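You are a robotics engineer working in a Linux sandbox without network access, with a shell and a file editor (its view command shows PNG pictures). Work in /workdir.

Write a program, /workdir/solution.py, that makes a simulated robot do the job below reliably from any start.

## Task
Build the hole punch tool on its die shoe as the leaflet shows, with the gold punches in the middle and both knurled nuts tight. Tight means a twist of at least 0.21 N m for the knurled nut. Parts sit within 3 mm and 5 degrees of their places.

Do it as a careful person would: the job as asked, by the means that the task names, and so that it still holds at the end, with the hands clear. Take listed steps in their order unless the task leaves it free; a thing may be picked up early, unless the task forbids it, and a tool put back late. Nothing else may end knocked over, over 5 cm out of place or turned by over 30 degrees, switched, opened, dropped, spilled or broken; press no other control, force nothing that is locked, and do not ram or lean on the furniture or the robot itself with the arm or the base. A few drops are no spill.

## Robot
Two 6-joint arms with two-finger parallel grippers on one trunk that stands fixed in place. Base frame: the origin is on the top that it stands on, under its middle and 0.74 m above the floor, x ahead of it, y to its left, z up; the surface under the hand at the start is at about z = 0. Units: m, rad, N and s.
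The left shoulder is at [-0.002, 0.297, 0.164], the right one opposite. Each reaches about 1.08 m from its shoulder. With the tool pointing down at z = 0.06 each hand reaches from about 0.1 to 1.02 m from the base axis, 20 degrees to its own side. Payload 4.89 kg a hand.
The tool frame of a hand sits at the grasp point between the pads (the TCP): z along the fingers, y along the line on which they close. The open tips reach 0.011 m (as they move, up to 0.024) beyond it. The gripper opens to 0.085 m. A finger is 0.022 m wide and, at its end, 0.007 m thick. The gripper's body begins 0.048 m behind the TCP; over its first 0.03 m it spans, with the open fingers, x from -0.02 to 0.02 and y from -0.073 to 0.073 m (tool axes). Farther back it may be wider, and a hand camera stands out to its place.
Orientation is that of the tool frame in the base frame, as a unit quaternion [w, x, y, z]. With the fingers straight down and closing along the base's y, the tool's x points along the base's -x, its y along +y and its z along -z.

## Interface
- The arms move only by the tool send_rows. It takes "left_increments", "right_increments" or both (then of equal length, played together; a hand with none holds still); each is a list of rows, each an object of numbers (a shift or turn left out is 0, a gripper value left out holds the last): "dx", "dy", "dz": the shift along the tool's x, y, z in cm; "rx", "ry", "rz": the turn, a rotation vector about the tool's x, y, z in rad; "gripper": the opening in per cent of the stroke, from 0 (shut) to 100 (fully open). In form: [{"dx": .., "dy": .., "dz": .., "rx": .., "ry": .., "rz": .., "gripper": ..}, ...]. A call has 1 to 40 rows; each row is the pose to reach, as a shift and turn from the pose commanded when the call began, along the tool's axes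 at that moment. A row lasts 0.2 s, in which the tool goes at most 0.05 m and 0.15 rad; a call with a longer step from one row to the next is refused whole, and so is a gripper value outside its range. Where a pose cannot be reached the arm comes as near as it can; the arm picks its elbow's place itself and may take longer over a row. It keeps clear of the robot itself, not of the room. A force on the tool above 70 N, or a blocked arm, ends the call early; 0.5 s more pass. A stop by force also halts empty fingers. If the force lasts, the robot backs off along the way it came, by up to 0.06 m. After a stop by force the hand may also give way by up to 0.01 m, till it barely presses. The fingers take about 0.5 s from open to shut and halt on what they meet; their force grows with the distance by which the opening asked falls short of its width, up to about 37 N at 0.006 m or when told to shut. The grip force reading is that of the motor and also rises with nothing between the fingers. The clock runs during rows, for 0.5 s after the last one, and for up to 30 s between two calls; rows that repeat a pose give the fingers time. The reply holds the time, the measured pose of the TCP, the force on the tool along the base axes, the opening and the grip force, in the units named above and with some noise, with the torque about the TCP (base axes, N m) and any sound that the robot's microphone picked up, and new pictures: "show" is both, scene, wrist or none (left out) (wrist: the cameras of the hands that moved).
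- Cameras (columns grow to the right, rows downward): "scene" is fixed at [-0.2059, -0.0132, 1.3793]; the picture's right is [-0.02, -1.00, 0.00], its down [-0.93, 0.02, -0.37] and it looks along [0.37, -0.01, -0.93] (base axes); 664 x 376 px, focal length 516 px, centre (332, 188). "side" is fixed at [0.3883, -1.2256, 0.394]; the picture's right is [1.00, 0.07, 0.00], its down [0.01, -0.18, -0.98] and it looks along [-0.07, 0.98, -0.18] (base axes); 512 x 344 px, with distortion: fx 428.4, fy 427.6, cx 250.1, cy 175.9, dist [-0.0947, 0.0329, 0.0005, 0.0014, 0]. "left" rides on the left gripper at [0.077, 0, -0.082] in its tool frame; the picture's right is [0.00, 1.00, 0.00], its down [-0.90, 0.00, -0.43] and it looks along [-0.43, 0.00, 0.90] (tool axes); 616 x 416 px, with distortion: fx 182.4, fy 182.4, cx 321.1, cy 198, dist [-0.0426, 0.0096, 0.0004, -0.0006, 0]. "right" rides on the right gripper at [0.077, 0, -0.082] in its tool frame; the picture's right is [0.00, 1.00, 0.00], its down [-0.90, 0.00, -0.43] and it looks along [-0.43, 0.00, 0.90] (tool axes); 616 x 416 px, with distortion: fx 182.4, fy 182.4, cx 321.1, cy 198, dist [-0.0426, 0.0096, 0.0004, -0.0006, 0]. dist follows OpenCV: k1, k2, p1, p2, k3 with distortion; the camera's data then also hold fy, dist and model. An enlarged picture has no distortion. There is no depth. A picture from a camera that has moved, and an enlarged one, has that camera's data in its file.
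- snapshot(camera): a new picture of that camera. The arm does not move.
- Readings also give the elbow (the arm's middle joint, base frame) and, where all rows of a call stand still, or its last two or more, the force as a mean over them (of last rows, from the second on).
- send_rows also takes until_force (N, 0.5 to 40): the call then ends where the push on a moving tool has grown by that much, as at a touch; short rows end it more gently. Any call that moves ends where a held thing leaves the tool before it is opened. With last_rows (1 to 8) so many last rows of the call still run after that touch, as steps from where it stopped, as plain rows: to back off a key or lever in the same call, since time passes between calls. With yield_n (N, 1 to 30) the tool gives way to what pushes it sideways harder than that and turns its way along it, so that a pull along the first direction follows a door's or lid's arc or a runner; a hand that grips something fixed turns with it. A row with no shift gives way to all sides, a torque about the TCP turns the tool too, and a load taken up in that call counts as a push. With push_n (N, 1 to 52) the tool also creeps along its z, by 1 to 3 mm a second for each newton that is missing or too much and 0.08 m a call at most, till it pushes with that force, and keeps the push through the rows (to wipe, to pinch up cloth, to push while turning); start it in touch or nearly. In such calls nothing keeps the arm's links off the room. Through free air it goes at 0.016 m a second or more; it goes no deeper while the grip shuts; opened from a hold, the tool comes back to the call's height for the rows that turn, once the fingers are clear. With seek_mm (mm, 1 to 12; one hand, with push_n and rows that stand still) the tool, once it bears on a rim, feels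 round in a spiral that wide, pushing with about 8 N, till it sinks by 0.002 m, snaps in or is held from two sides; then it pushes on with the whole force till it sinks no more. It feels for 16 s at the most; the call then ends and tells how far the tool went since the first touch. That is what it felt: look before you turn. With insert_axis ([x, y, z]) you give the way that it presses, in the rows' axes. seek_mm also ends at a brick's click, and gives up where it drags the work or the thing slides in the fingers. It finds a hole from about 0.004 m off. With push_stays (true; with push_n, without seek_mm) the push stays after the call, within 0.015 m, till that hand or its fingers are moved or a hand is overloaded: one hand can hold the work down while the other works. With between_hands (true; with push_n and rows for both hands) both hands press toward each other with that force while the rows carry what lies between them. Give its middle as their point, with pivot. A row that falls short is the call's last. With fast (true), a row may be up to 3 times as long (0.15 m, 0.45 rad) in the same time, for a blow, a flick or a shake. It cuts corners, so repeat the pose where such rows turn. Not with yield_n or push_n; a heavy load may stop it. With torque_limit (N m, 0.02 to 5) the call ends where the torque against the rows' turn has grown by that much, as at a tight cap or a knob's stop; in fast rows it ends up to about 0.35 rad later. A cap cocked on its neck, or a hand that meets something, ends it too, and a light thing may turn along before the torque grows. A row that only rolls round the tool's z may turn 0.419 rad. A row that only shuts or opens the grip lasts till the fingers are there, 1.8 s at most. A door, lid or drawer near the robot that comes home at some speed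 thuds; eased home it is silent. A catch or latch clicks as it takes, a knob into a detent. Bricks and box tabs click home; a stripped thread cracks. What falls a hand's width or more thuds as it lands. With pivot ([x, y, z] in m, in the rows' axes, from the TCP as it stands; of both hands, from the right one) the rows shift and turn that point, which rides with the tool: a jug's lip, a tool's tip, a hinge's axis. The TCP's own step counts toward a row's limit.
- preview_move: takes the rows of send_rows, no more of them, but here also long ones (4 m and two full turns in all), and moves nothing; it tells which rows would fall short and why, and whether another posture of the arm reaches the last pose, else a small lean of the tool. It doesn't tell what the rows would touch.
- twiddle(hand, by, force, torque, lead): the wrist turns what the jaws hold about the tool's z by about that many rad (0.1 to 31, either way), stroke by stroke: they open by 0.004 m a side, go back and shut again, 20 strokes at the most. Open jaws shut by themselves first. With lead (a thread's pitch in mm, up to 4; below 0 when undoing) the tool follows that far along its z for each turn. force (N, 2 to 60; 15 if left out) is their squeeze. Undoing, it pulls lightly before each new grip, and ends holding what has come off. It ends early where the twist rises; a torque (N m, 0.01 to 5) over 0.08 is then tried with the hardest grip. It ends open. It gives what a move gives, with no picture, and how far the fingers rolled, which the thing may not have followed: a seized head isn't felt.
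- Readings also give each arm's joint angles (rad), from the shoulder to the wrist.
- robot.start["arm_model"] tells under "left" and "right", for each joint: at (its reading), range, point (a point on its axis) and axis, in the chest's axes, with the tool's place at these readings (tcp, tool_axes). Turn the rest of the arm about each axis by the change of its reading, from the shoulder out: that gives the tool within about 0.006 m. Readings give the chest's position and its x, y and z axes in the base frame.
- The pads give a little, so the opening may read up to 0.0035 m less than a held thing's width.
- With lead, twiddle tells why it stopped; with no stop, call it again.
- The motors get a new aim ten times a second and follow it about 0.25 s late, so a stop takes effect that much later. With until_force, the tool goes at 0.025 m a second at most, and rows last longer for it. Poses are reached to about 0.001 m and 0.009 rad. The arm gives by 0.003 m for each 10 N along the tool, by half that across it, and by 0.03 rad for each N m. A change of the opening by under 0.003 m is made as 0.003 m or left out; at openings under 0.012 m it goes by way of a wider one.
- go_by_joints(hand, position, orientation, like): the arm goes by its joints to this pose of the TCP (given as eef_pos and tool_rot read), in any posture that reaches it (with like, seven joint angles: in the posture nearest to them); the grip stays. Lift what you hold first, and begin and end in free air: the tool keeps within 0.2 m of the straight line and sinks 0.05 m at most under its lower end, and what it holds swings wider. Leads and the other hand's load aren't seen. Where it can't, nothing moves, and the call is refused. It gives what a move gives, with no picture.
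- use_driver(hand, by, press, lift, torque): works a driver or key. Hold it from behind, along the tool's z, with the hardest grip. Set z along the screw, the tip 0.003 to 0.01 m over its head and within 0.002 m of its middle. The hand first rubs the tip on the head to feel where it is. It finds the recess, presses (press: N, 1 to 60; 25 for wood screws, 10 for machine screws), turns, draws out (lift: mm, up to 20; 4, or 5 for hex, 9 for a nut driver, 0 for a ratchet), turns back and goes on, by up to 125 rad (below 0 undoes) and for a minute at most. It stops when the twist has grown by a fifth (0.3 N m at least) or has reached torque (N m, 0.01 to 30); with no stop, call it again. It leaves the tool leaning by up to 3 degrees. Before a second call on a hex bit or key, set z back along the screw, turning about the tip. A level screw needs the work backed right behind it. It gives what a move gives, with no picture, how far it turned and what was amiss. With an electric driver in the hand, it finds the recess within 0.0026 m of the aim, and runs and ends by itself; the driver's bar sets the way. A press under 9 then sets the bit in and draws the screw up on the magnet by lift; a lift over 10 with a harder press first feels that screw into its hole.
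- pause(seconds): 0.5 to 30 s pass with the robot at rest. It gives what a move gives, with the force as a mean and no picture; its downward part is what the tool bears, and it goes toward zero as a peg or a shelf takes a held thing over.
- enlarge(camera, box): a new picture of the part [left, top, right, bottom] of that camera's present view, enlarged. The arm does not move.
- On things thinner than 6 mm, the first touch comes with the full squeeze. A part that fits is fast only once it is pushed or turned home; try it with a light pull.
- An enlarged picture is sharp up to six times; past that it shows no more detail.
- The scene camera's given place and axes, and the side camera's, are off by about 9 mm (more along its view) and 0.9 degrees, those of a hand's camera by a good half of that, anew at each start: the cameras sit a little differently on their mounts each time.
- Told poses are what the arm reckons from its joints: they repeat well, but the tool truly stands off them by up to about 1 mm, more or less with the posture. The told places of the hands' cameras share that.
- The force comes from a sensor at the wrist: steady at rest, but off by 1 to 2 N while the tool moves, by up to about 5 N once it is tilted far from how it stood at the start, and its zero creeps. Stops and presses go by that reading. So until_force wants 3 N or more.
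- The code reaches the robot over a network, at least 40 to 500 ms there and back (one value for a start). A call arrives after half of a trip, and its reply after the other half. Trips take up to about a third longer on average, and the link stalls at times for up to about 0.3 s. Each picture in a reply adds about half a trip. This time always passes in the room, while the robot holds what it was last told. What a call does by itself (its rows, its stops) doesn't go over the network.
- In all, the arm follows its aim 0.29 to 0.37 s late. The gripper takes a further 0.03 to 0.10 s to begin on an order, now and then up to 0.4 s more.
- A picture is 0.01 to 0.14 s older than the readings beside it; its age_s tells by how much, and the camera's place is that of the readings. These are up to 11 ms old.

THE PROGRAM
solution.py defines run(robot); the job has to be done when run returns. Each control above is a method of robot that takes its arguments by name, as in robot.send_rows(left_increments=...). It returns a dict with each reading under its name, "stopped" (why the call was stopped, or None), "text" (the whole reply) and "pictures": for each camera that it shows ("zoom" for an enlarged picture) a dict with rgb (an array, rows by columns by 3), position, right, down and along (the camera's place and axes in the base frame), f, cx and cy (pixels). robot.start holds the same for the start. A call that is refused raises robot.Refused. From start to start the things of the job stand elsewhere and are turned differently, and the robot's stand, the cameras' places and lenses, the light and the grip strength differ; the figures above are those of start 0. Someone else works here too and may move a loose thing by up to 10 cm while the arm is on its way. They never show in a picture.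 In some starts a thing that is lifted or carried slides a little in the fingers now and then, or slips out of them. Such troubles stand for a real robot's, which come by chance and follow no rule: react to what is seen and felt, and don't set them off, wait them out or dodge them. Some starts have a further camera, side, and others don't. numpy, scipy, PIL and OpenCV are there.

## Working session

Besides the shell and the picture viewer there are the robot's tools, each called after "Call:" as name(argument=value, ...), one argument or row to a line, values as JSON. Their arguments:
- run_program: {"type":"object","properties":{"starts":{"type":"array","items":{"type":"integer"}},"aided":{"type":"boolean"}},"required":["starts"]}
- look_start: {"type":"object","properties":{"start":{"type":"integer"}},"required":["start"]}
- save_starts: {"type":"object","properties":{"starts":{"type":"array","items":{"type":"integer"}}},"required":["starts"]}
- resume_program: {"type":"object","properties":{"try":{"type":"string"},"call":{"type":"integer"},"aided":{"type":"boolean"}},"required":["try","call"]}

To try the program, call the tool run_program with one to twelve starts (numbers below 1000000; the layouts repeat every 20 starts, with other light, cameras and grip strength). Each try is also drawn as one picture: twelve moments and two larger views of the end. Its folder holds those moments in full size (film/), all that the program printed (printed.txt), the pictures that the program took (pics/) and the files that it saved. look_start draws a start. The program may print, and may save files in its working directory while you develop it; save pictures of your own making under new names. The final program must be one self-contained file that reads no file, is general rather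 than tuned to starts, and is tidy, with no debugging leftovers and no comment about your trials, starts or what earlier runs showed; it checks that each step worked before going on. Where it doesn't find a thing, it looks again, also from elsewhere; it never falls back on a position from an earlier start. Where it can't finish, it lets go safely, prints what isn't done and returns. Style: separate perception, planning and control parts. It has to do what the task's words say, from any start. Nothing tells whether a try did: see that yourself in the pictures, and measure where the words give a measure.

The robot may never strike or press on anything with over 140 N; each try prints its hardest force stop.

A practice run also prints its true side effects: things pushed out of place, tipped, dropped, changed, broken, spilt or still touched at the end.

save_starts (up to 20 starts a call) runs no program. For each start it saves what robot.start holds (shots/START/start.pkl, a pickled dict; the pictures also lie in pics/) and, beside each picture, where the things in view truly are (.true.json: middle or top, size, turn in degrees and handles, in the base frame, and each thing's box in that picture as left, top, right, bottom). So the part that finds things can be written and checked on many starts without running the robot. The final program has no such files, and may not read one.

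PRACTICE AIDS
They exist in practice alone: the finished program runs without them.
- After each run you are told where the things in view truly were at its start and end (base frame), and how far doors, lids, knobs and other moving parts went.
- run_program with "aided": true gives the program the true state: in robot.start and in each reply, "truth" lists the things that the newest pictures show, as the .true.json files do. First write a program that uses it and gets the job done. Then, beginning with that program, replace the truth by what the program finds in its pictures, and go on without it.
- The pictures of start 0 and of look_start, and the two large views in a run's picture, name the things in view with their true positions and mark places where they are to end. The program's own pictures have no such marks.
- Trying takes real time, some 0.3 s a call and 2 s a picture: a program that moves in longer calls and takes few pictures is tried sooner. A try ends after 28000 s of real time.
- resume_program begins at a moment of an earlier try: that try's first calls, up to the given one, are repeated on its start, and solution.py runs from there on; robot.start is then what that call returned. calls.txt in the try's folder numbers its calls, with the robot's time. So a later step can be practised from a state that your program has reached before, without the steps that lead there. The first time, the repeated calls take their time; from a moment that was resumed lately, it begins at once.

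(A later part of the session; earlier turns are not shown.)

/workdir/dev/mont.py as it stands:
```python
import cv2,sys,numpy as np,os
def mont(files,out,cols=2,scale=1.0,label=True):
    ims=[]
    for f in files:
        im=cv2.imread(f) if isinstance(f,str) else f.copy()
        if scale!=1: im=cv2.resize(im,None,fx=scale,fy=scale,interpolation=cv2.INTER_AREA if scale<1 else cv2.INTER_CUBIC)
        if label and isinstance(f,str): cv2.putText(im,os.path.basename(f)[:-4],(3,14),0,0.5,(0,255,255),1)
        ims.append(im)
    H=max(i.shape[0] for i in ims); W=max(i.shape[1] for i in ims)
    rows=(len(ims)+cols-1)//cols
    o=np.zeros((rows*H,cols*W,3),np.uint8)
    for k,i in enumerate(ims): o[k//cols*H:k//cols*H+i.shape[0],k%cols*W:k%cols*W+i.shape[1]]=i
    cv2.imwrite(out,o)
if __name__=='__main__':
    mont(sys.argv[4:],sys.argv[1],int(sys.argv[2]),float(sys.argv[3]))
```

```bash
cd /workdir && cat src/b_perception.py
```

```text
# =============================================================================
# Perception
# =============================================================================

def ramp(value, zero, one):
    return np.clip((value - zero) / (one - zero), 0, 1)


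def log_colour(rgb):
    """Per pixel the logarithms of red over green, blue over green and green."""
    red, green, blue = cv2.split(np.log(cv2.GaussianBlur(rgb, (0, 0), 1.0) + 4))
    return np.dstack([red - green, blue - green, green])


def table_colour(rgb):
    return np.median(log_colour(rgb.astype(np.float32)).reshape(-1, 3), axis=0)


def colour_share(tint, colour):
    """How well each pixel has the colour, from 0 to 1; tint is its log_colour less the table's."""
    red, blue, light = cv2.split(tint)
    if colour == "red":
        return ramp(red, 0.35, 0.60)
    if colour == "gold":
        return ramp(blue, -0.35, -0.60)
    if colour == "blue":
        return ramp(blue, 0.42, 0.55) * ramp(red, -0.15, -0.25)
    if colour == "green":
        return ramp(red, -0.18, -0.28) * ramp(red + blue, -0.03, -0.13)
    if colour == "wood":
        return ramp(red - blue, 0.10, 0.20)
    grey = ramp(blue - red, 0.12, 0.24) * ramp(blue - red, 0.70, 0.55) * ramp(red + blue, -0.10, -0.02)
    zero, one = {"silver": (-0.05, 0.15), "dark": (0.30, 0.10), "black": (-0.10, -0.35)}[colour]
    return grey * ramp(light, zero, one)


def sample(image, pixels):
    pixels = pixels.astype(np.float32)
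    return cv2.remap(image, pixels[..., 0], pixels[..., 1], cv2.INTER_LINEAR, borderMode=cv2.BORDER_REPLICATE)


class View:
    """An undistorted picture from a hand camera, with the pose of the hand."""

    def __init__(self, picture, tool, opening, mount, table):
        self.rgb = picture["rgb"].astype(np.float32)
        self.focal, self.centre = picture["f"], np.array([picture["cx"], picture["cy"]])
        self.tool, self.opening = tool, opening
        self.tint = (log_colour(self.rgb) - table).astype(np.float32)
        self.smooth = cv2.GaussianBlur(self.rgb, (0, 0), 0.8)
        self.shares = {}
        self.remount(mount)

    def remount(self, mount):
        self.camera = self.tool @ mount
        self.clear = np.ones(self.rgb.shape[:2], np.float32)
        self.clear[:3] = self.clear[-3:] = self.clear[:, :3] = self.clear[:, -3:] = 0
        for finger in finger_boxes(self.opening):
            self.hide(self.project(finger.at(self.tool).corners(0.0012)))

    def share(self, colour):
        if colour not in self.shares:
            self.shares[colour] = colour_share(self.tint, colour).astype(np.float32)
        return self.shares[colour]

    def pixels(self, seen):
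        """Pixels of points given in the camera's frame."""
        return seen[..., :2] / np.maximum(seen[..., 2:], 0.01) * self.focal + self.centre

    def project(self, points):
        return self.pixels(apply(inv(self.camera), points))

    def on_plane(self, pixels, z):
        rays = np.c_[(pixels - self.centre) / self.focal, np.ones(len(pixels))] @ self.camera[:3, :3].T
        eye = self.camera[:3, 3]
        return eye + rays * (z - eye[2]) / np.minimum(rays[:, 2:], -0.05)

    def hide(self, pixels):
        paint(self.clear, pixels, 0)


def paint(image, pixels, value):
    """Fills the convex hull of the pixels."""
    hull = cv2.convexHull(np.round(np.clip(pixels, -4000, 4000) * 4).astype(np.int32))
    cv2.fillConvexPoly(image, hull, value, shift=2)


def trace(view, seen_from, loop, spacing=5.0):
    """Points along a closed line of a part, evenly spread in the picture, with their outward normals there."""
    loop = np.vstack([loop, loop[:1]])
    seen = apply(seen_from, loop)
    pixels = view.pixels(seen)
    steps = np.diff(pixels, axis=0)
    lengths = norm(steps, axis=1) + 1e-9
    ends = np.r_[0, np.cumsum(lengths)]
    count = int(np.clip(ends[-1] / spacing, 12, 250))
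    along = (np.arange(count) + 0.5) * ends[-1] / count
    piece = np.searchsorted(ends, along) - 1
    part = (along - ends[piece]) / lengths[piece]
    points = loop[piece] + part[:, None] * (loop[piece + 1] - loop[piece])
    winding = np.sign(np.sum(pixels[:-1, 0] * steps[:, 1] - pixels[:-1, 1] * steps[:, 0]))
    return points, steps[piece, ::-1] * [winding, -winding] / lengths[piece, None]


def model_edges(view, kind, seen_from, marks):
    """The points and normals of a part's outline and, if asked, of the lines on its top."""
    if kind.shiny and not marks:
        return trace(view, seen_from, kind.marks[0])
    outlines = [view.pixels(apply(seen_from, solid)).astype(np.float32) for solid in kind.solids]
    hulls = [cv2.convexHull(outline, returnPoints=False).ravel() for outline in outlines]
    edges = []
    for index, (solid, hull) in enumerate(zip(kind.solids, hulls)):
        points, normals = trace(view, seen_from, solid[hull])
        pixels = view.pixels(apply(seen_from, points))
        free = np.ones(len(points), bool)
        for other in set(range(len(hulls))) - {index}:
            shape = outlines[other][hulls[other]]
            free &= [cv2.pointPolygonTest(shape, tuple(map(float, p)), True) < -2 for p in pixels]
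        edges.append((points[free], normals[free]))
    if marks and inv(seen_from)[2, 3] > kind.height + 0.01:
        edges += [trace(view, seen_from, loop) for loop in kind.marks]
    return np.vstack([e[0] for e in edges]), np.vstack([e[1] for e in edges])


def find_edges(view, image, pixels, normals, reach, signed):
    """For each pixel the way along its normal to the best edge nearby, and the step in the image there."""
    offsets = np.arange(-np.ceil(2 * reach) - 2, np.ceil(2 * reach) + 2.1, 0.5)
    line = pixels[:, None] + offsets[None, :, None] * normals[:, None]
    across = normals[:, None, ::-1] * [1, -1]
    profile = sum(sample(image, line + k * across) for k in (-1, 0, 1)) / 3
    step = profile[:, :-4] - profile[:, 4:]
    step = np.maximum(step, 0) if signed else norm(step, axis=2)
    step = step * (sample(view.clear, line)[:, 2:-2] > 0.99)
    before, here, after = step[:, :-2], step[:, 1:-1], step[:, 2:]
    offsets = offsets[3:-3]
    merit = np.sqrt(here) * (here >= before) * (here > after) * np.exp(-0.5 * (offsets / reach) ** 2)
    rows, best = np.arange(len(pixels)), merit.argmax(axis=1)
    a, b, c = before[rows, best], here[rows, best], after[rows, best]
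    fine = 0.25 * (a - c) / np.minimum(a - 2 * b + c, -1e-6)
    return offsets[best] + np.clip(fine, -0.5, 0.5), b * (merit[rows, best] > 0)


def match(views, kind, seen_from, spread, stages, usable=None):
    """Fits parameters so that the part's edges fall on those in the pictures.

    seen_from(parameters) gives the part's pose in each camera, and spread how far each parameter may be
    from zero.  A stage is (reach, fine): coarse ones follow the outline of the part's colour, fine ones all
    edges.  Returns the parameters and the share of the visible edges that the pictures bear out.
    """
    spread = np.array(spread, float)
    values, free = np.zeros(len(spread)), np.flatnonzero(spread)
    support = 0.0
    for reach, fine in stages:
        targets = []
        for view, pose in zip(views, seen_from(values)):
            points, normals = model_edges(view, kind, pose, fine)
            pixels = view.pixels(apply(pose, points))
            keep = sample(view.clear, pixels[:, None])[:, 0] > 0.99
            if usable is not None:
                keep &= usable(points)
            if keep.sum() < 8:
                targets.append(None)
                continue
            points, normals, pixels = points[keep], normals[keep], pixels[keep]
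            scale = view.focal / np.median(apply(pose, points)[:, 2])
            image, faint = (view.smooth, 7.0) if fine else (view.share(kind.colour), 0.08)
            way, step = find_edges(view, image, pixels, normals, max(reach * scale, 1.0), not fine)
            targets.append((points, normals, pixels + way[:, None] * normals,
                            ramp(step, faint, 3 * faint), max(0.4 * reach * scale, 0.6), scale))
        used = [(i, t) for i, t in enumerate(targets) if t is not None]
        if not used:
            return values, 0.0

        def misses(trial):
            poses = seen_from(trial)
            return np.concatenate([np.sum((views[i].pixels(apply(poses[i], t[0])) - t[2]) * t[1], axis=1) / t[4]
                                   for i, t in used])

        strength = np.concatenate([t[3] for _, t in used])
        for _ in range(4):
            miss = misses(values)
            slopes = np.stack([(misses(values + 1e-5 * np.eye(len(values))[k]) - miss) / 1e-5 for k in free], axis=1)
            weighted = slopes.T * (0.1 * strength / (1 + miss ** 2))
            prior = spread[free] ** -2.0
            values[free] -= np.linalg.solve(weighted @ slopes + np.diag(prior), weighted @ miss + prior * values[free])
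        slack = np.concatenate([np.full(len(t[0]), max(0.0005 * t[5], 1.0) / t[4]) for _, t in used])
        support = np.mean((abs(misses(values)) < slack) & (strength > 0))
    return values, support


COARSE = [(0.006, False), (0.004, False), (0.002, False)]
FINE = [(0.0015, True), (0.0008, True), (0.0005, True), (0.0005, True)]


def fit_pose(views, kind, pose, spread, stages, about=None, usable=None):
    """Refines a pose by a shift and turn along the axes of the frame about (the part's own if left out)."""
    about = pose if about is None else about
    rest = inv(about) @ pose
    cameras = [inv(view.camera) @ about for view in views]
    values, support = match(views, kind, lambda v: [c @ frame(v[:3], v[3:]) @ rest for c in cameras], spread, stages,
                            usable)
    return about @ frame(values[:3], values[3:]) @ rest, support


def cover(view, kind, pose):
    """The share of the part's visible area that has its colour, and the share of it that is visible."""
    area = np.zeros(view.clear.shape, np.float32)
    outlines = [view.project(apply(pose, solid)) for solid in (kind.marks if kind.shiny else kind.solids)[:1]]
    for outline in outlines:
        paint(area, outline, 1)
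    whole = max(cv2.contourArea(cv2.convexHull(o.astype(np.float32))) for o in outlines)
    visible = np.sum(area * view.clear)
    return np.sum(area * view.clear * view.share(kind.colour)) / max(visible, 1), min(visible / max(whole, 1), 1)


def patches(view, colour, footprint, z, centre, radius, count):
    """The best places on the plane at z where the colour fills a footprint and not its surroundings.

    footprint is a length and a width, or a diameter.  Returns tuples of score, position and yaw.
    """
    cell = 0.002 if footprint[0] > 0.04 else 0.001
    span = int((footprint[0] * 0.6 + 0.008) / cell)
    steps = np.arange(-span - int(radius / cell), span + int(radius / cell) + 1) * cell
    x, y = np.meshgrid(centre[0] + steps, centre[1] + steps)
    pixels = view.project(np.dstack([x, y, np.full(x.shape, z)]))
    clear = sample(view.clear, pixels)
    share = sample(view.share(colour), pixels) * clear
    u, v = np.meshgrid(*[np.arange(-span, span + 1) * cell] * 2)
    best, best_yaw = np.zeros(x.shape, np.float32), np.zeros(x.shape)
    for yaw in np.radians(np.arange(-180, 0, 6)) if len(footprint) == 2 else [0.0]:
        if len(footprint) == 2:
            outside = np.maximum(abs(u * np.cos(yaw) + v * np.sin(yaw)) - footprint[0] / 2,
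                                 abs(v * np.cos(yaw) - u * np.sin(yaw)) - footprint[1] / 2)
        else:
            outside = np.hypot(u, v) - footprint[0] / 2
        body, ring = (np.float32(m / m.sum()) for m in (outside < 0, (outside > 0.002) & (outside < 0.008)))
        score = cv2.filter2D(share, -1, body - ring, borderType=cv2.BORDER_CONSTANT)
        best_yaw[score > best] = yaw
        best = np.maximum(best, score)
    best[np.hypot(x - centre[0], y - centre[1]) > radius] = 0
    found = []
    while len(found) < count and best.max() > 0.2:
        at = np.unravel_index(best.argmax(), best.shape)
        found.append((float(best[at]), np.array([x[at], y[at], z]), best_yaw[at]))
        best[np.hypot(x - x[at], y - y[at]) < 0.8 * footprint[-1]] = 0
    return found


@dataclass(eq=False)
class Thing:
    kind: Kind
    pose: np.ndarray
    quality: float = 1.0

    @property
    def middle(self):
        return apply(self.pose, UP * self.kind.height / 2)

    @property
    def boxes(self):
        return [box.at(self.pose) for box in self.kind.boxes]


def find_standing(view, kind, floor, centre, radius, count=1):
    """Parts that stand upright with their foot at the height floor, the best first."""
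    footprint = kind.size[:1] if kind.round else kind.size[:2]
    z = floor + (kind.boxes[0].pose[2, 3] if kind.round and not kind.shiny else kind.height)
    things = []
    for score, position, yaw in patches(view, kind.colour, footprint, z, centre, radius, count + 2):
        spread = [0.01, 0.01, 0, 0, 0, 0 if kind.round else 0.1]
        pose, support = fit_pose([view], kind, frame([*position[:2], floor], UP * yaw), spread, COARSE[1 if kind.round else 0:] + FINE,
                                 usable=lambda p: p[:, 2] > kind.boxes[0].corners()[:, 2].min() - 1e-4)
        if all(norm(pose[:2, 3] - other.pose[:2, 3]) > 0.008 for other in things):
            things.append(Thing(kind, pose, support * np.sqrt(score * cover(view, kind, pose)[0])))
            things[-1].info = (score, support, *cover(view, kind, pose))
    return sorted(things, key=lambda thing: -thing.quality)[:count]


def mask_leaflet(view):
    """Hides the leaflet, whose drawings have the parts' colours, and returns the ends of its foot, if seen."""
    rows, columns = np.indices(view.clear.shape)
    ground = view.on_plane(np.c_[columns.ravel(), rows.ravel()], 0.0).reshape(*rows.shape, 3)
    paper = (view.share("silver") > 0.5) & (abs(ground[..., 1]) < 0.52) & (view.clear > 0)
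    paper = cv2.morphologyEx(paper.astype(np.uint8), cv2.MORPH_CLOSE, np.ones((3, 3)))
    shapes = cv2.findContours(paper, cv2.RETR_EXTERNAL, cv2.CHAIN_APPROX_SIMPLE)[0]
    hulls = [cv2.convexHull(shape)[:, 0] for shape in shapes]
    hulls = [hull for hull in hulls if len(hull) > 2 and hull[:, 1].max() > rows.max() - 6]
    if not hulls:
        return None
    view.hide(np.vstack([max(hulls, key=cv2.contourArea) + step for step in 2 * CUBE[::2, :2]]))
    hull = cv2.approxPolyDP(max(hulls, key=cv2.contourArea), 2, True)[:, 0]
    corners = view.on_plane(hull.astype(float), 0.0)
    sides = [(a, b) for a, b in zip(corners, np.roll(corners, -1, axis=0)) if b[1] - a[1] > 1.3 * abs(b[0] - a[0])]
    return max(sides, key=lambda side: side[1][1] - side[0][1], default=None)


def shoe_top_edges(points):
    """Leaves out the foot, which lies in shadow, and the lugs."""
    return (points[:, 2] > 0.018) & (abs(points[:, 1]) > 0.017)


def calibrate(views, mount, shoe):
    """Finds how the camera sits on the hand, and the shoe, from pictures of the shoe's top edges."""
    def seen_from(v):
        return [inv(view.tool @ mount @ frame(v[3:6], v[6:])) @ shoe @ frame([*v[:2], 0], UP * v[2]) for view in views]

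    stages = [(0.008, False), (0.005, False)] + COARSE[1:] + FINE
    v, support = match(views, SHOE, seen_from, [0.02, 0.02, 0.1] + [0.01] * 3 + [0.02] * 3, stages, shoe_top_edges)
    return mount @ frame(v[3:6], v[6:]), shoe @ frame([*v[:2], 0], UP * v[2]), support
```

```bash
cd /workdir && cat src/c_planning.py src/d_control.py
```

```text
# =============================================================================
# Planning
# =============================================================================

LEANS = (0.0, 0.2, -0.2, 0.35, -0.35, 0.5, -0.5)
WRIST_ROOM = 0.275


def gap(ours, theirs):
    """A lower bound of the distance between two sets of boxes; below zero where they overlap."""
    if not ours or not theirs:
        return np.inf
    a, b = np.array([box.pose for box in ours])[:, None], np.array([box.pose for box in theirs])[None]
    half_a, half_b = np.array([box.half for box in ours])[:, None], np.array([box.half for box in theirs])[None]
    a, b = np.broadcast_arrays(a, b)
    axes_a, axes_b = a[..., :3, :3].swapaxes(2, 3), b[..., :3, :3].swapaxes(2, 3)
    crossed = np.cross(axes_a[:, :, :, None], axes_b[:, :, None]).reshape(*a.shape[:2], 9, 3)
    axes = np.concatenate([axes_a, axes_b, crossed], axis=2)
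    apart = (abs(axes @ (b - a)[..., :3, 3:]) - abs(axes @ a[..., :3, :3]) @ half_a[..., None]
             - abs(axes @ b[..., :3, :3]) @ half_b[..., None])[..., 0]
    lengths = norm(axes, axis=3)
    return np.where(lengths > 1e-3, apart / np.maximum(lengths, 1e-3), -np.inf).max(axis=2).min()


def swept(boxes, poses):
    return [box.at(pose) for pose in poses for box in boxes]


def between(start, goal, step, turn):
    """Tool poses from just after start to goal; the yaw never passes the far side, where the wrist's stop is."""
    first, last = tool_angles(start), tool_angles(goal)
    way = goal[:3, 3] - start[:3, 3]
    count = int(max(1, np.ceil(norm(way) / step), np.ceil(norm(last - first) / turn)))
    return [tool_pose(start[:3, 3] + way * k / count, *(first + (last - first) * k / count))
            for k in range(1, count + 1)]


def at_height(pose, z):
    return raised(pose, z - pose[2, 3])


def plan_way(start, goal, body, obstacles):
    """Waypoints up, across at the lowest height that is clear, and down."""
    best, best_gap = None, -np.inf
    lowest = max(start[2, 3], goal[2, 3])
    for z in np.arange(lowest, max(lowest, 0.34) + 0.01, 0.02):
        way = [at_height(start, z), at_height(goal, z), goal]
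        room = gap(swept(body, way[:1] + between(way[0], way[1], 0.02, 0.15)), obstacles)
        if room > 0.015:
            return way
        if room > best_gap + 0.002:
            best, best_gap = way, room
    return best


def shoe_boxes(shoe):
    boxes = SHOE.boxes + [Box.between((-0.105, -0.015, 0), (0.105, 0.015, 0.012))]
    for side in (1, -1):
        x = side * POST_X
        boxes += [Box.between((x - 0.007, -0.007, 0), (x + 0.007, 0.007, POST_TOP)),
                  Box.between((x - 0.004, -0.004, 0), (x + 0.004, 0.004, STUD_TOP))]
    return [box.at(shoe) for box in boxes]


def leaflet_box(foot):
    """The leaflet's front sheet, which leans back from its foot, and the room behind it."""
    way = foot[1] - foot[0]
    standing = frame((foot[0] + foot[1]) / 2, UP * (np.arctan2(way[1], way[0]) - np.pi / 2))
    half = norm(way) / 2 + 0.005
    return Box.between((0, -half, 0), (0.19, half, 0.29)).at(standing @ frame(turn=(0, 0.33, 0)))


@dataclass
class Seat:
    """A place on the shoe: the height of the part's foot there, and the height at which it first meets its guide."""
    kind: Kind
    x: float
    z: float
    entry: float
    label: str

    def pose(self, shoe):
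        return shoe @ frame((self.x, 0, self.z))


def assembly_order():
    sides = (("right", 1), ("left", -1))
    return ([Seat(DIE, 0, 0.020, DOWEL_TOP, "die plate")]
            + [Seat(SPRING, s * POST_X, 0.020, STUD_TOP, f"{side} spring") for side, s in sides]
            + [Seat(GUIDE, 0, 0.050, STUD_TOP, "guide plate")]
            + [Seat(GOLD_PUNCH, s * GOLD_X, 0.036, 0.062, f"{side} gold punch") for side, s in sides]
            + [Seat(BLACK_PUNCH, s * BLACK_X, 0.036, 0.062, f"{side} black punch") for side, s in sides]
            + [Seat(HEAD, 0, POST_TOP, STUD_TOP, "head plate")]
            + [Seat(NUT, s * POST_X, 0.086, STUD_TOP, f"{side} nut") for side, s in sides])


@dataclass
class Grasp:
    tool: np.ndarray
    held: np.ndarray
    width: float
    opening: float
    cost: float


def grasp_pose(point, yaw, lean, width, floor):
    """The tool with its axis through the point, as deep as the finger tips can go without passing floor."""
    pose = tool_pose(point, yaw, lean)
    bite = (point[2] - floor - 0.011 * abs(np.sin(lean))) / np.cos(lean)
    return pose @ frame((0, 0, bite - tip_reach(width)))


def set_down_pose(kind, place, held, yaw):
    """The tool pose that brings the held part to its place, with the tool's yaw nearest to the one wanted."""
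    tool = place @ inv(held)
    spin = yaw - tool_angles(tool)[0]
    return place @ frame(turn=UP * (spin if kind.round else np.pi * np.round(spin / np.pi))) @ inv(held)


def plan_grasps(thing, base, obstacles, place, place_obstacles):
    """Grasps that keep clear both where the part is and at its place, the best first."""
    kind, side = thing.kind, np.sign(base[1])
    width = kind.size[1]
    floor = thing.pose[2, 3] + kind.grip_z
    point = apply(thing.pose, UP * (kind.grip_z + kind.height) / 2)
    spins = np.arange(0, 2 * np.pi, np.pi / 12 if kind.round else np.pi)
    options = []
    for yaw, lean in itertools.product((yaw_of(thing.pose) + spins + np.pi) % (2 * np.pi) - np.pi, LEANS):
        tool = grasp_pose(point, yaw, lean, width, floor)
        wrist = apply(tool, (0, 0, -0.25))
        if -1.9 < -side * yaw < 2.7:
            cramped = max(0, WRIST_ROOM - norm(wrist[:2] - base[:2]))
            options.append((4 * abs(lean) + 0.2 * abs(yaw + side * np.pi / 2) + 100 * cramped, tool))
    grasps = []
    for cost, tool in sorted(options, key=lambda option: option[0])[:80]:
        held = inv(tool) @ thing.pose
        for spare in (0.024, 0.012):
            opening = min(width + spare, STROKE)
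            body = gripper_boxes(opening) + finger_boxes(width)
            room = gap(swept(body, [tool, raised(tool, 0.03), raised(tool, 0.06)]), obstacles)
            if room > 0.0015:
                final = set_down_pose(kind, place, held, -side * np.pi / 2)
                if gap(swept(gripper_boxes(width), [final]), place_obstacles) > -0.0005:
                    grasps.append(Grasp(tool, held, width, opening, cost + 12 * (0.024 - spare)))
                break
    return sorted(grasps, key=lambda grasp: grasp.cost)


def plan_free_spot(near, obstacles):
    """A place on the table with room round it."""
    spots = [frame((x, y, 0)) for x in np.arange(0.16, 0.46, 0.02) for y in np.arange(-0.34, 0.35, 0.02)]
    room = [Box.between((-0.045, -0.045, 0), (0.045, 0.045, 0.15))]
    spots.sort(key=lambda spot: norm(spot[:2, 3] - near[:2]))
    return next((spot for spot in spots if gap(swept(room, [spot]), obstacles) > 0.005), None)


# =============================================================================
# Control
# =============================================================================

class Setback(Exception):
    """A step did not work this time."""


def told_pose(reading, hand):
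    w, x, y, z = reading[hand + "_tool_rot"]
    return frame(reading[hand + "_eef_pos"], Rotation.from_quat([x, y, z, w]).as_rotvec())


def told_camera(picture):
    axes = np.c_[picture["right"], picture["down"], picture["along"]]
    return frame(picture["position"], Rotation.from_matrix(axes).as_rotvec())


class Arm:
    """One arm with its gripper and camera."""

    def __init__(self, robot, hand):
        self.robot, self.hand, self.reading = robot, hand, robot.start
        self.base = np.array(robot.start["arm_model"][hand]["point"][0])
        self.side = np.sign(self.base[1])
        self.lens = robot.start["pictures"][hand]
        self.aim = self.pose
        self.told_mount = self.mount = inv(self.pose) @ told_camera(self.lens)
        self.table = None
        self.shoe = None

    @property
    def pose(self):
        return told_pose(self.reading, self.hand)

    @property
    def width(self):
        return self.reading[self.hand + "_width"]

    @property
    def force(self):
        return np.array(self.reading[self.hand + "_contact_force"])

    def rows(self, poses, opening=None):
        rows = []
        for pose in poses:
            step = inv(self.aim) @ pose
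            row = dict(zip(("dx", "dy", "dz", "rx", "ry", "rz"), np.r_[step[:3, 3] * 100, turn_of(step)].tolist()))
            if opening is not None:
                row["gripper"] = float(np.clip(100 * opening / STROKE, 0, 100))
            rows.append(row)
        return {self.hand + "_increments": rows}

    def take(self, reading, aim=None):
        """Keeps a reply, and the commanded pose, which is never far from that of a free arm."""
        self.reading = reading
        pose = self.pose
        if aim is None or reading["stopped"]:
            self.aim = pose
        else:
            turn = np.clip(turn_of(aim @ inv(pose)), -0.007, 0.007)
            self.aim = frame(turn=turn) @ pose
            self.aim[:3, 3] = pose[:3, 3] + np.clip(aim[:3, 3] - pose[:3, 3], -0.0006, 0.0006)
        return reading["stopped"]

    def send(self, poses, opening=None, **options):
        """Moves through the poses; returns why it was stopped, or None."""
        for first in range(0, len(poses), 40):
            batch = poses[first:first + 40]
            stopped = self.take(self.robot.send_rows(**self.rows(batch, opening), **options), batch[-1])
            if stopped:
                return stopped
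        return None

    def move(self, *waypoints, opening=None, step=0.035):
        poses = [self.aim]
        for waypoint in waypoints:
            poses += between(poses[-1], waypoint, step, 0.13)
        stopped = self.send(poses[1:] + poses[-1:], opening)
        if stopped:
            raise Setback(f"the {self.hand} arm was stopped: {stopped}")
        if norm(self.pose[:3, 3] - poses[-1][:3, 3]) > 0.004:
            raise Setback(f"the {self.hand} arm fell short")

    def settle(self, goal):
        """Moves to the goal as closely as the arm can; a long move alone ends a little off."""
        for _ in range(4):
            if abs(self.pose - goal)[:3, 3].max() < 0.0006 and abs(turn_of(self.pose @ inv(goal))).max() < 0.006:
                return
            self.move(goal)

    def feel(self, goal, force, step=0.002):
        """Moves slowly, till the push has grown by force; returns whether it touched."""
        return self.send(between(self.aim, goal, step, 0.03), until_force=force)

    def grip(self, opening):
        self.send([self.aim] * 3, opening)

    def reaches(self, poses):
        return "fall short" not in self.robot.preview_move(**self.rows(poses))["text"]

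    def look(self, points=None):
        """A picture of the points, as large as it can be, or else of all that lies before the fingers."""
        lens = self.lens
        size = np.array(lens["rgb"].shape[1::-1], float)
        if points is None:
            low, high = size * [0.22, 0], size * [0.82, 0.6]
        else:
            seen = apply(inv(self.pose @ self.mount), points)
            pixels = seen[:, :2] / np.maximum(seen[:, 2:], 0.02) * lens["f"] + [lens["cx"], lens["cy"]]
            span = size * np.clip(np.max((np.ptp(pixels, axis=0) + 16) / size), 1 / 5, 1)
            low = np.clip((pixels.min(0) + pixels.max(0) - span) / 2, 0, size - span)
            high = low + span
        picture = self.robot.enlarge(camera=self.hand, box=[int(v) for v in (*low, *high)])["pictures"]["zoom"]
        tool = told_camera(picture) @ inv(self.told_mount)
        tool[:3, 3] = self.pose[:3, 3]
        if self.table is None:
            self.table = table_colour(picture["rgb"])
        return View(picture, tool, self.width, self.mount, self.table)


def around(thing, margin):
    return np.vstack([box.corners(margin) for box in thing.boxes])


FLOORS = {DIE: 0, GUIDE: 0, HEAD: 0, SPRING: 0.008, NUT: 0.008, GOLD_PUNCH: 0.004, BLACK_PUNCH: 0.004, BLOCK: 0, BOARD: 0}


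class Job:
    def __init__(self, robot):
        self.robot = robot
        self.arms = [Arm(robot, "left"), Arm(robot, "right")]
        self.loose, self.built, self.leaflet = [], [], {}

    def home(self, arm):
        return tool_pose((0.33, arm.side * 0.26, 0.34))

    def obstacles(self, arm, but=None):
        boxes = shoe_boxes(arm.shoe) + list(self.leaflet.values())
        boxes += [box.at(seat.pose(arm.shoe)) for seat in self.built for box in seat.kind.boxes]
        return boxes + [box for thing in self.loose if thing is not but for box in thing.boxes]

    def travel(self, arm, goal, opening=None, load=()):
        body = gripper_boxes(arm.width) + list(load)
        arm.move(*plan_way(arm.aim, goal, body, self.obstacles(arm)), opening=opening)

    def start(self):
        for arm in self.arms:
            arm.move(at_height(arm.aim, max(arm.aim[2, 3], 0.34)), self.home(arm), opening=STROKE)
        for arm in self.arms:
            view = arm.look()
            mask_leaflet(view)
            shoe = find_standing(view, SHOE, 0, (0.33, 0), 0.3)[0]
            views = []
            for yaw, aside, height in ((0, 0, 0.30), (1, 0.06, 0.32), (1, 0.06, 0.225), (0, 0, 0.225), (-1, -0.06, 0.225)):
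                tool = tool_pose((0, 0, 0), -arm.side * yaw * np.pi / 2)
                eye = shoe.pose[:3, 3] + [0, arm.side * aside, height]
                arm.move(shifted(tool, eye - (tool @ arm.mount)[:3, 3]))
                views.append(arm.look(around(shoe, 0.012)))
            arm.mount, arm.shoe, support = calibrate(views, arm.mount, shoe.pose)
            note("shoe", arm.hand, arm.shoe[:2, 3] * 1000, np.degrees(yaw_of(arm.shoe)), support)
            arm.move(tool_pose(arm.shoe[:3, 3] + UP * 0.13, -arm.side * np.pi / 2))
            view = arm.look(around(shoe, 0.005))
            arm.shoe, support = fit_pose([view], SHOE, arm.shoe, [0.002, 0.002, 0, 0, 0, 0.01], COARSE[2:] + FINE, usable=shoe_top_edges)
            keep("shoe", arm, view, SHOE, arm.shoe)
            note("shoe", arm.hand, arm.shoe[:2, 3] * 1000, np.degrees(yaw_of(arm.shoe)), support)
            self.survey(arm)

    def survey(self, arm):
        self.travel(arm, self.home(arm), STROKE)
        view = arm.look()
        keep("survey", arm, view)
        foot = mask_leaflet(view)
        if foot is not None:
            self.leaflet[arm] = leaflet_box(foot)
        for box in shoe_boxes(arm.shoe):
            view.hide(view.project(box.corners(0.002)))
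        view.hide(view.project(np.vstack([circle(0.085, z, *arm.base[:2]) for z in (0, 0.12)])))
        mine = [kind for kind in FLOORS if (kind in (DIE, GUIDE, HEAD)) == (arm.side > 0)]
        self.loose = [thing for thing in self.loose if thing.kind not in mine]
        for kind in mine:
            count = (2 if kind.round else 1) - sum(seat.kind is kind for seat in self.built)
            if count:
                found = find_standing(view, kind, FLOORS[kind], (0.3, arm.side * 0.2), 0.35, count)
                note("   survey", kind.name, [(t.pose[:2, 3] * 1000, round(t.quality, 2)) for t in found])
                self.loose += [t for t in found if t.quality > 0.4]

    def in_hand(self, arm, kind, held, tag):
        thing = Thing(kind, arm.pose @ held)
        view = arm.look(around(thing, 0.008))
        pose, support = fit_pose([view], kind, view.tool @ held, [0.005, 0.001, 0.005, 0.01, 0.1, 0.01],
                                 COARSE[1:] + FINE, about=view.tool)
        d = inv(view.tool) @ pose
        keep(tag, arm, view, kind, view.tool @ held, pose)
        note("  ", tag, "shift", (d[:3, 3] - held[:3, 3]) * 1000, "turn", turn_of(d @ inv(held)) * 1000, "sup %.2f" % support,
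             "w %.1f" % (arm.width * 1000), "F", arm.force, arm.reading[arm.hand + "_ft_torque"])
        return d

    def pick(self, arm, thing, place):
        kind = thing.kind
        for _ in range(4):
            grasps = plan_grasps(thing, arm.base, self.obstacles(arm, thing), place, self.obstacles(arm, thing))
            for n, grasp in enumerate(grasps[:12]):
                hover = raised(grasp.tool, 0.06)
                high = at_height(hover, max(arm.aim[2, 3], hover[2, 3]))
                if arm.reaches(between(arm.aim, high, 0.3, 1.0) + [hover, grasp.tool]):
                    break
            else:
                raise Setback(f"no grasp of {len(grasps)}")
            self.travel(arm, hover, grasp.opening)
            view = arm.look(around(thing, 0.015))
            found = find_standing(view, kind, FLOORS[kind] if thing.pose[2, 3] > 0.001 else 0, thing.pose[:2, 3], 0.012)
            keep("hover", arm, view, kind, thing.pose, found[0].pose if found else None)
            if not found or found[0].quality < 0.5:
                raise Setback("gone")
            moved = norm(found[0].pose[:2, 3] - thing.pose[:2, 3])
            spin = 0 if kind.round else (yaw_of(found[0].pose) - yaw_of(thing.pose) + np.pi / 2) % np.pi - np.pi / 2
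            thing.pose = frame(found[0].pose[:3, 3], UP * (yaw_of(thing.pose) + spin))
            note("   grasp", n, np.round(tool_angles(grasp.tool), 2), grasp.opening, "moved %.1f" % (moved * 1000), np.array(found[0].info))
            if moved < 0.003:
                break
        tool = thing.pose @ inv(grasp.held)
        arm.settle(raised(tool, 0.06))
        if arm.feel(tool, 6, 0.005):
            raise Setback("touched on the way down")
        view = arm.look(around(thing, 0.015))
        found = find_standing(view, kind, thing.pose[2, 3], thing.pose[:2, 3], 0.006)
        keep("open", arm, view, kind, thing.pose, found[0].pose if found else None)
        note("   open", found and ((found[0].pose - thing.pose)[:2, 3] * 1000, np.array(found[0].info)))
        if not found or found[0].quality < 0.4 or norm((found[0].pose - thing.pose)[:2, 3]) > 0.004:
            raise Setback("it has moved")
        before = arm.pose
        arm.grip(0)
        note("   gripped w %.1f" % (arm.width * 1000), arm.force, arm.reading[arm.hand + "_grip_force"], (arm.pose - tool)[:3, 3] * 1000)
        held = inv(before) @ thing.pose
        held[1, 3] = 0
        self.in_hand(arm, kind, held, "closed")
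        self.loose.remove(thing)
        arm.move(raised(arm.aim, 0.045), step=0.015)
        self.in_hand(arm, kind, held, "lifted")
        return held

    def put(self, arm, kind, held, place, entry):
        final = set_down_pose(kind, place, held, -arm.side * np.pi / 2)
        rise = entry - place[2, 3] + 0.005
        self.travel(arm, raised(final, rise), load=[box.at(held) for box in kind.boxes])
        seen = self.in_hand(arm, kind, held, "over")
        if not kind.round:
            held = seen
            final = set_down_pose(kind, place, held, -arm.side * np.pi / 2)
        arm.settle(raised(final, rise))
        note("   off", (arm.pose - raised(final, rise))[:3, 3] * 1000, turn_of(arm.pose @ inv(final)) * 1000)
        depth, before = entry - place[2, 3], np.inf
        for _ in range(5):
            stopped = arm.feel(at_height(arm.aim, final[2, 3] - 0.005), 10 if not kind.round else 6)
            left = arm.pose[2, 3] - final[2, 3]
            note("   down: left %.1f" % (left * 1000), (arm.pose - final)[:2, 3] * 1000, arm.force, arm.reading[arm.hand + "_ft_torque"], stopped and stopped[:25])
            if left < 0.0015 or kind is NUT:
                break
            push = arm.force * [1, 1, 0]
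            if left > depth - 0.001:
                r = arm.robot.send_rows(**arm.rows([arm.aim] * 3), push_n=8, seek_mm=4, insert_axis=(arm.aim[:3, :3].T @ -UP).tolist())
                arm.take(r)
                note("   seek", r["stopped"] and r["stopped"][30:80], r["clock"], (arm.pose - final)[:3, 3] * 1000, arm.force)
                if arm.pose[2, 3] - final[2, 3] < 0.0015:
                    break
            elif norm(push) > 1.2:
                arm.move(shifted(arm.aim, push / norm(push) * 0.0007))
            elif before - left < 0.0005:
                self.in_hand(arm, kind, held, "stuck")
                break
            before = left
        else:
            self.in_hand(arm, kind, held, "stuck")
            raise RuntimeError("stuck")
        if kind is NUT and entry > 0.05:
            for _ in range(6):
                left = arm.pose[2, 3] - final[2, 3]
                r = arm.robot.twiddle(hand=arm.hand, by=float(np.clip((left + 0.001) * 1000 / THREAD_PITCH_MM * 2 * np.pi, 4, 31)), force=15, torque=0.28, lead=THREAD_PITCH_MM)
                arm.take(r)
                note("   twiddle", r["stopped"], extra(r), (arm.pose - final)[:3, 3] * 1000, tool_angles(arm.pose), arm.width)
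                if r["stopped"]:
                    break
        arm.grip(kind.size[1] + 0.014)
        arm.move(raised(arm.aim, 0.06))
        thing = Thing(kind, place)
        keep("placed", arm, arm.look(around(thing, 0.015)), kind, place)

    def step(self, seat):
        thing = next((t for t in self.loose if t.kind is seat.kind), None)
        if thing is None:
            keep("lost", self.arms[1], self.arms[1].look())
            raise RuntimeError("not seen")
        arm = self.arms[0 if thing.pose[1, 3] > 0 else 1]
        if self.last not in (None, arm):
            self.travel(self.last, self.home(self.last))
        self.last = arm
        held = self.pick(arm, thing, seat.pose(arm.shoe))
        if seat.kind is NUT and abs(held[2, 2]) < 0.995:
            spot = plan_free_spot(np.array([0.33, arm.side * 0.12]), self.obstacles(arm))
            self.put(arm, NUT, held, spot, 0.003)
            self.loose.append(Thing(NUT, spot))
            held = self.pick(arm, self.loose[-1], seat.pose(arm.shoe))
        self.put(arm, seat.kind, held, seat.pose(arm.shoe), seat.entry)
        self.built.append(seat)

    def build(self):
        self.last = None
        self.start()
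        for seat in assembly_order():
            for attempt in range(3):
                note(seat.label, max(a.reading["clock"] for a in self.arms))
                try:
                    self.step(seat)
                    break
                except Setback as setback:
                    note("SETBACK", setback, self.last.pose[:3, 3], self.last.width, extra(self.last.reading))
                    print(seat.label, setback)
                    keep("setback", self.last, self.last.look())
                    self.last.move(raised(self.last.aim, 0.06))
                    self.survey(self.last)
            else:
                raise Setback(seat.label)
        self.travel(self.last, self.home(self.last))


def run(robot):
    try:
        Job(robot).build()
    except Setback as setback:
        print("Not done:", setback)
```

```bash
cd /workdir && cat dev/debug.py dev/show.py dev/lib.py dev/stat.py dev/t1.py; ls runs; ls runs/017* | head -40; ls shots/0 shots/0/pics; cat lay.txt | head -60
```

```text
# ---- development only
import pickle, traceback
np.set_printoptions(suppress=True, linewidth=200, precision=2)
KEPT = []
LINES = []
def note(*a): LINES.append(' '.join(('%.3f' % x if isinstance(x, float) else str(x)) for x in a))
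def extra(r): return {k: v for k, v in r.items() if not k.startswith(('left', 'right', 'chest')) and k not in ('text', 'pictures', 'stopped', 'truth')}
def keep(tag, arm, view, kind=None, *poses):
    KEPT.append(dict(tag=tag, hand=arm.hand, rgb=view.rgb.astype(np.uint8), f=view.focal, cx=view.centre[0], cy=view.centre[1], tool=view.tool,
                     opening=view.opening, mount=arm.mount, table=arm.table, shoe=arm.shoe, kind=kind and kind.name, poses=poses, line=len(LINES)))
_run = run
def run(robot):
    try: _run(robot)
    except Exception: note(traceback.format_exc()); print(traceback.format_exc()[-150:])
    finally:
        pickle.dump(KEPT, open('kept.pkl', 'wb')); open('notes.txt', 'w').write('\n'.join(LINES) + '\n')
from lib import *
KINDS={k.name:k for k in (DIE,GUIDE,HEAD,SPRING,GOLD_PUNCH,BLACK_PUNCH,NUT,BLOCK,BOARD,SHOE)}
def load(run):
    run=glob.glob(f'/workdir/runs/{run}*')[0] if not run.startswith('/') else run
    return pickle.load(open(run+'/kept.pkl','rb'))
def view_of(e): return View(dict(rgb=e['rgb'],f=e['f'],cx=e['cx'],cy=e['cy']),e['tool'],e['opening'],e['mount'],e['table'])
def picture(e,i='',edges=True):
    v=view_of(e); ps=[p for p in e['poses'] if p is not None][-1:]
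    im=draw(v,[Thing(KINDS[e['kind']],p) for p in ps] if e['kind'] and edges else [],mask=edges)
    cv2.putText(im,f"{i} {e['tag']} {e['hand']}",(5,20),0,0.6,(0,255,255),2); return im
if __name__=='__main__':
    K=load(sys.argv[1]); sel=sys.argv[2] if len(sys.argv)>2 else ':'
    if sel=='list': print([(i,e['tag'],(e['kind'] or '')[-9:]) for i,e in enumerate(K)]); sys.exit()
    idx=[]
    for s in sel.split(','):
        if ':' in s: a,b=s.split(':'); idx+=list(range(len(K)))[int(a or 0):int(b) if b else None]
        elif s.lstrip('-').isdigit(): idx.append(int(s))
        else: idx+=[i for i,e in enumerate(K) if e['tag']==s]
    n=len(idx); cols=2 if n<=4 else 3 if n<=12 else 4
    mont([picture(K[i],i,len(sys.argv)<4) for i in idx],'/workdir/pics/m.png',cols,{2:1,3:0.75,4:0.6}[cols])
import glob,sys,pickle,numpy as np,cv2,time
sys.path.insert(0,'/workdir/dev')
from mont import mont
np.set_printoptions(suppress=True,linewidth=170,precision=2)
for f in sorted(glob.glob('/workdir/src/[a-c]_*.py')): exec(compile(open(f).read(),f,'exec'))
def told_camera(p):
    C=np.eye(4); C[:3,:3]=Rotation.from_matrix(np.c_[p['right'],p['down'],p['along']]).as_matrix(); C[:3,3]=p['position']; return C
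def told_tool(r,h):
    q=r[h+'_tool_rot']; T=np.eye(4); T[:3,:3]=Rotation.from_quat([*q[1:],q[0]]).as_matrix(); T[:3,3]=r[h+'_eef_pos']; return T
def draw(view,things,scale=1,mask=True):
    im=view.rgb[...,::-1].copy()
    if mask: im[view.clear<1]=im[view.clear<1]*0.6+[0,0,60]
    im=cv2.resize(im.clip(0,255).astype(np.uint8),None,fx=scale,fy=scale,interpolation=cv2.INTER_CUBIC)
    for t in things:
        M=inv(view.camera)@t.pose; P,n=model_edges(view,t.kind,M,True)
        for u in (view.pixels(apply(M,P))+0.5)*scale-0.5: cv2.circle(im,tuple(np.round(u*8).astype(int)),6,(0,255,0),-1,cv2.LINE_AA,3)
    return im
import re,sys,glob,numpy as np
for d in sorted(glob.glob(f'/workdir/runs/{sys.argv[1]}*')):
    lab='';base=None;out=[]
    for l in open(d+'/notes.txt'):
        if not l.startswith(' ') and not l.startswith('SET'): lab=' '.join(l.split()[:-1])
        m=re.match(r'\s+(closed|lifted|over|stuck) shift \[(.*?)\] turn \[(.*?)\] sup (\S+) w (\S+)',l)
        if m:
            v=np.array((m[2]+' '+m[3]).split(),float)
            if m[1]=='closed' : base=v
            elif abs(v[:3]-base[:3]).max()>1.8 or float(m[4])<0.7: out.append(f'  {lab} {m[1]} {(v-base).round(1)} sup {m[4]} w {m[5]}')
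        m=re.match(r'\s+down: left (\S+)',l)
        if m and abs(float(m[1]))>1.3 and not 'nut' in lab: out.append(f'  {lab} left {m[1]}')
        if 'seek' in l: out.append('  '+l.strip()[:5]+l.strip()[50:110])
        if 'twiddle' in l and 'None' not in l: out.append('  '+re.sub(r'\{.*rolled','',l.strip())[:130])
        if 'SETB' in l: out.append(l.strip()[:140])
    print(d[-7:],re.search(r'gripped w \S+ \[.*?\] (\S+)',open(d+'/notes.txt').read())[1]); print('\n'.join(out))
from lib import *
KINDS={k.name:k for k in (DIE,GUIDE,HEAD,SPRING,GOLD_PUNCH,BLACK_PUNCH,NUT,BLOCK,BOARD)}
ims=[];err={}
for s in (1,4,8,9,10,12,13,16):
    d=pickle.load(open(f'runs/007_start{s}/log.pkl','rb'))
    for h in ('left','right'):
        nominal=inv(told_tool(d['start'],h))@told_camera(d['start']['pictures'][h])
        es=[e for e in d['log'] if e['hand']==h]; table=table_colour(es[0]['pic']['rgb'])
        def V(e,mount):
            T=e['T'].copy(); T[:3,:3]=told_camera(e['pic'])[:3,:3]@nominal[:3,:3].T
            return View(e['pic'],T,e['width'],mount,table)
        t0=time.time()
        sv=V(es[0],nominal); foot=mask_leaflet(sv)
        shoe=find_standing(sv,SHOE,0,(0.33,0),0.3)[0]
        mount,S,sup=calibrate([V(e,nominal) for e in es if e['tag']=='cal'],nominal,shoe.pose)
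        D=inv(nominal)@mount
        print(s,h,'shoe',S[:2,3]*1000,np.degrees(yaw_of(S)).round(2),'sup %.2f'%sup,'mount',D[:3,3]*1000,turn_of(D)*1000,np.array(shoe.info),'t %.1f'%(time.time()-t0))
        sv.remount(mount); foot=mask_leaflet(sv); allt=[]
        for n,k in KINDS.items():
            tr=[t for t in d['truth'].values() if t['name']==n and (t['centre'][1]>0)==(h=='left')]
            if not tr: continue
            ts=find_standing(sv,k,tr[0]['foot_top_z'][0],(0.3,0.2 if h=='left' else -0.2),0.3,len(tr)+2)
            for t in ts:
                e=min((t.pose[:2,3]-q['centre'][:2] for q in tr),key=norm)
                err.setdefault(('S',n,norm(e)<0.01),[]).append(np.r_[e*1000,t.info])
            allt+=ts
        if s in(1,8): ims.append(draw(sv,allt))
        for e in es:
            if e['tag']!='hover': continue
            v=V(e,mount); q=e['info']; k=KINDS[q['name']]
            t=find_standing(v,k,q['foot_top_z'][0],np.array(q['centre'][:2])+[.003,-.002],0.012)[0]
            err.setdefault(('H',k.name,True),[]).append(np.r_[(t.pose[:2,3]-q['centre'][:2])*1000,t.info])
            if s==13: ims.append(draw(v,[t]))
for k,v in sorted(err.items()):
    v=np.array(v); print(k,len(v),'mean',v[:,:2].mean(0),'sd',v[:,:2].std(0),'min',v[:,2:].min(0),'max',v[:,2:].max(0))
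mont(ims[:4],'pics/m.png',2,1); mont(ims[4:],'pics/m2.png',3,0.85)
002_start0
003_start0
004_start0
005_start0
006_start0
007_start1
007_start10
007_start12
007_start13
007_start16
007_start4
007_start8
007_start9
008_start0
009_start0
010_start0
010_start1
011_start0
012_start0
013_start1
014_start1
015_start1
016_start1
017_start2
017_start3
017_start4
017_start5
017_start6
017_start7
017_start8
017_start9
runs/017_start2:
calls.txt
film
film.png
kept.pkl
notes.txt
pics
printed.txt
solution.py

runs/017_start3:
calls.txt
film
film.png
kept.pkl
notes.txt
pics
printed.txt
solution.py

runs/017_start4:
calls.txt
film
film.png
kept.pkl
notes.txt
pics
printed.txt
solution.py

runs/017_start5:
calls.txt
film
film.png
kept.pkl
notes.txt
pics
printed.txt
solution.py

shots/0:
pics
start.pkl

shots/0/pics:
000_left.json
000_left.png
000_left.true.json
000_right.json
000_right.png
000_right.true.json
000_scene.json
000_scene.png
000_scene.true.json
000_side.json
000_side.png
000_side.true.json
start 0 ['scene', 'right', 'left', 'side'] [0.471, 0.0623, 0.3881] [0.5265, -0.3107, 0.3862] [0.0, -0.0, 0.164]
    black die plate [0.174, 0.135, 0.006] [0.088, 0.05, 0.012] -75.0
    blue head plate [0.405, 0.237, 0.005] [0.156, 0.036, 0.01] -104.0
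    knurled nut [0.197, -0.083, 0.017] [0.03, 0.03, 0.017] -61.0
    knurled nut [0.231, -0.146, 0.017] [0.03, 0.03, 0.017] -61.0
    leaflet [0.604, 0.099, 0.133] [0.42, 0.193, 0.265] -102.0
    punch block [0.411, -0.236, 0.015] [0.15, 0.04, 0.03] -60.0
    red die spring [0.244, -0.057, 0.023] [0.024, 0.024, 0.03] -61.0
    red die spring [0.279, -0.12, 0.023] [0.024, 0.024, 0.03] -61.0
    silver guide plate [0.304, 0.244, 0.006] [0.156, 0.044, 0.012] -110.0
    thick gold punch [0.384, -0.19, 0.024] [0.014, 0.014, 0.04] -60.0
    thick gold punch [0.439, -0.283, 0.024] [0.014, 0.014, 0.04] -60.0
    thin black punch [0.402, -0.221, 0.024] [0.014, 0.014, 0.04] -60.0
    thin black punch [0.42, -0.252, 0.024] [0.014, 0.014, 0.04] -60.0
start 1 ['scene', 'right', 'left', 'side'] [0.5571, 0.0643, 0.314] [0.6478, -0.4528, 0.3011] [0.0001, -0.0001, 0.164]
    black die plate [0.215, 0.185, 0.006] [0.088, 0.05, 0.012] -106.0
    blue head plate [0.486, 0.267, 0.005] [0.156, 0.036, 0.01] -82.0
    knurled nut [0.195, -0.227, 0.017] [0.03, 0.03, 0.017] -64.0
    knurled nut [0.227, -0.291, 0.017] [0.03, 0.03, 0.017] -64.0
    leaflet [0.586, -0.111, 0.133] [0.42, 0.193, 0.265] -91.0
    punch block [0.367, -0.183, 0.015] [0.15, 0.04, 0.03] -89.0
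    red die spring [0.244, -0.203, 0.023] [0.024, 0.024, 0.03] -64.0
    red die spring [0.276, -0.267, 0.023] [0.024, 0.024, 0.03] -64.0
    silver guide plate [0.32, 0.259, 0.006] [0.156, 0.044, 0.012] -99.0
    thick gold punch [0.366, -0.129, 0.024] [0.014, 0.014, 0.04] -89.0
    thick gold punch [0.367, -0.237, 0.024] [0.014, 0.014, 0.04] -89.0
    thin black punch [0.367, -0.201, 0.024] [0.014, 0.014, 0.04] -89.0
    thin black punch [0.367, -0.165, 0.024] [0.014, 0.014, 0.04] -89.0
start 2 ['scene', 'right', 'left', 'side'] [0.5466, 0.126, 0.3616] [0.5323, -0.3391, 0.2965] [0.0001, 0.0003, 0.1639]
    black die plate [0.22, 0.132, 0.006] [0.088, 0.05, 0.012] -83.0
    blue head plate [0.419, 0.209, 0.005] [0.156, 0.036, 0.01] -103.0
    knurled nut [0.118, -0.133, 0.017] [0.03, 0.03, 0.017] -123.0
    knurled nut [0.157, -0.073, 0.017] [0.03, 0.03, 0.017] -123.0
    leaflet [0.594, 0.091, 0.133] [0.42, 0.193, 0.265] -93.0
    punch block [0.468, -0.221, 0.015] [0.15, 0.04, 0.03] -56.0
    red die spring [0.163, -0.163, 0.023] [0.024, 0.024, 0.03] -123.0
    red die spring [0.202, -0.102, 0.023] [0.024, 0.024, 0.03] -123.0
    silver guide plate [0.309, 0.267, 0.006] [0.156, 0.044, 0.012] -85.0
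    thick gold punch [0.438, -0.176, 0.024] [0.014, 0.014, 0.04] -56.0
    thick gold punch [0.498, -0.266, 0.024] [0.014, 0.014, 0.04] -56.0
    thin black punch [0.458, -0.206, 0.024] [0.014, 0.014, 0.04] -56.0
    thin black punch [0.478, -0.236, 0.024] [0.014, 0.014, 0.04] -56.0
start 3 ['scene', 'right', 'left', 'side'] [0.5367, 0.1651, 0.3707] [0.5093, -0.2351, 0.3027] [-0.0002, -0.0001, 0.1641]
    black die plate [0.188, 0.223, 0.006] [0.088, 0.05, 0.012] -89.0
    blue head plate [0.402, 0.228, 0.005] [0.156, 0.036, 0.01] -88.0
    knurled nut [0.183, -0.115, 0.017] [0.03, 0.03, 0.017] -56.0
    knurled nut [0.223, -0.175, 0.017] [0.03, 0.03, 0.017] -56.0
    leaflet [0.591, -0.051, 0.133] [0.42, 0.193, 0.265] -85.0
    parts board [0.226, -0.13, 0.011] [0.15, 0.11, 0.021] -56.0
    punch block [0.385, -0.163, 0.015] [0.15, 0.04, 0.03] -97.0
    red die spring [0.227, -0.085, 0.023] [0.024, 0.024, 0.03] -56.0
    red die spring [0.267, -0.145, 0.023] [0.024, 0.024, 0.03] -56.0
    silver guide plate [0.33, 0.258, 0.006] [0.156, 0.044, 0.012] -82.0
    thick gold punch [0.378, -0.217, 0.024] [0.014, 0.014, 0.04] -97.0
    thick gold punch [0.392, -0.11, 0.024] [0.014, 0.014, 0.04] -97.0
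    thin black punch [0.383, -0.181, 0.024] [0.014, 0.014, 0.04] -97.0
    thin black punch [0.387, -0.145, 0.024] [0.014, 0.014, 0.04] -97.0
start 4 ['scene', 'right', 'left', 'side'] [0.5479, 0.1185, 0.2867] [0.6226, -0.4732, 0.3316] [-0.0001, -0.0002, 0.1641]
    black die plate [0.199, 0.26, 0.006] [0.088, 0.05, 0.012] -112.0
    blue head plate [0.415, 0.193, 0.005] [0.156, 0.036, 0.01] -72.0
```

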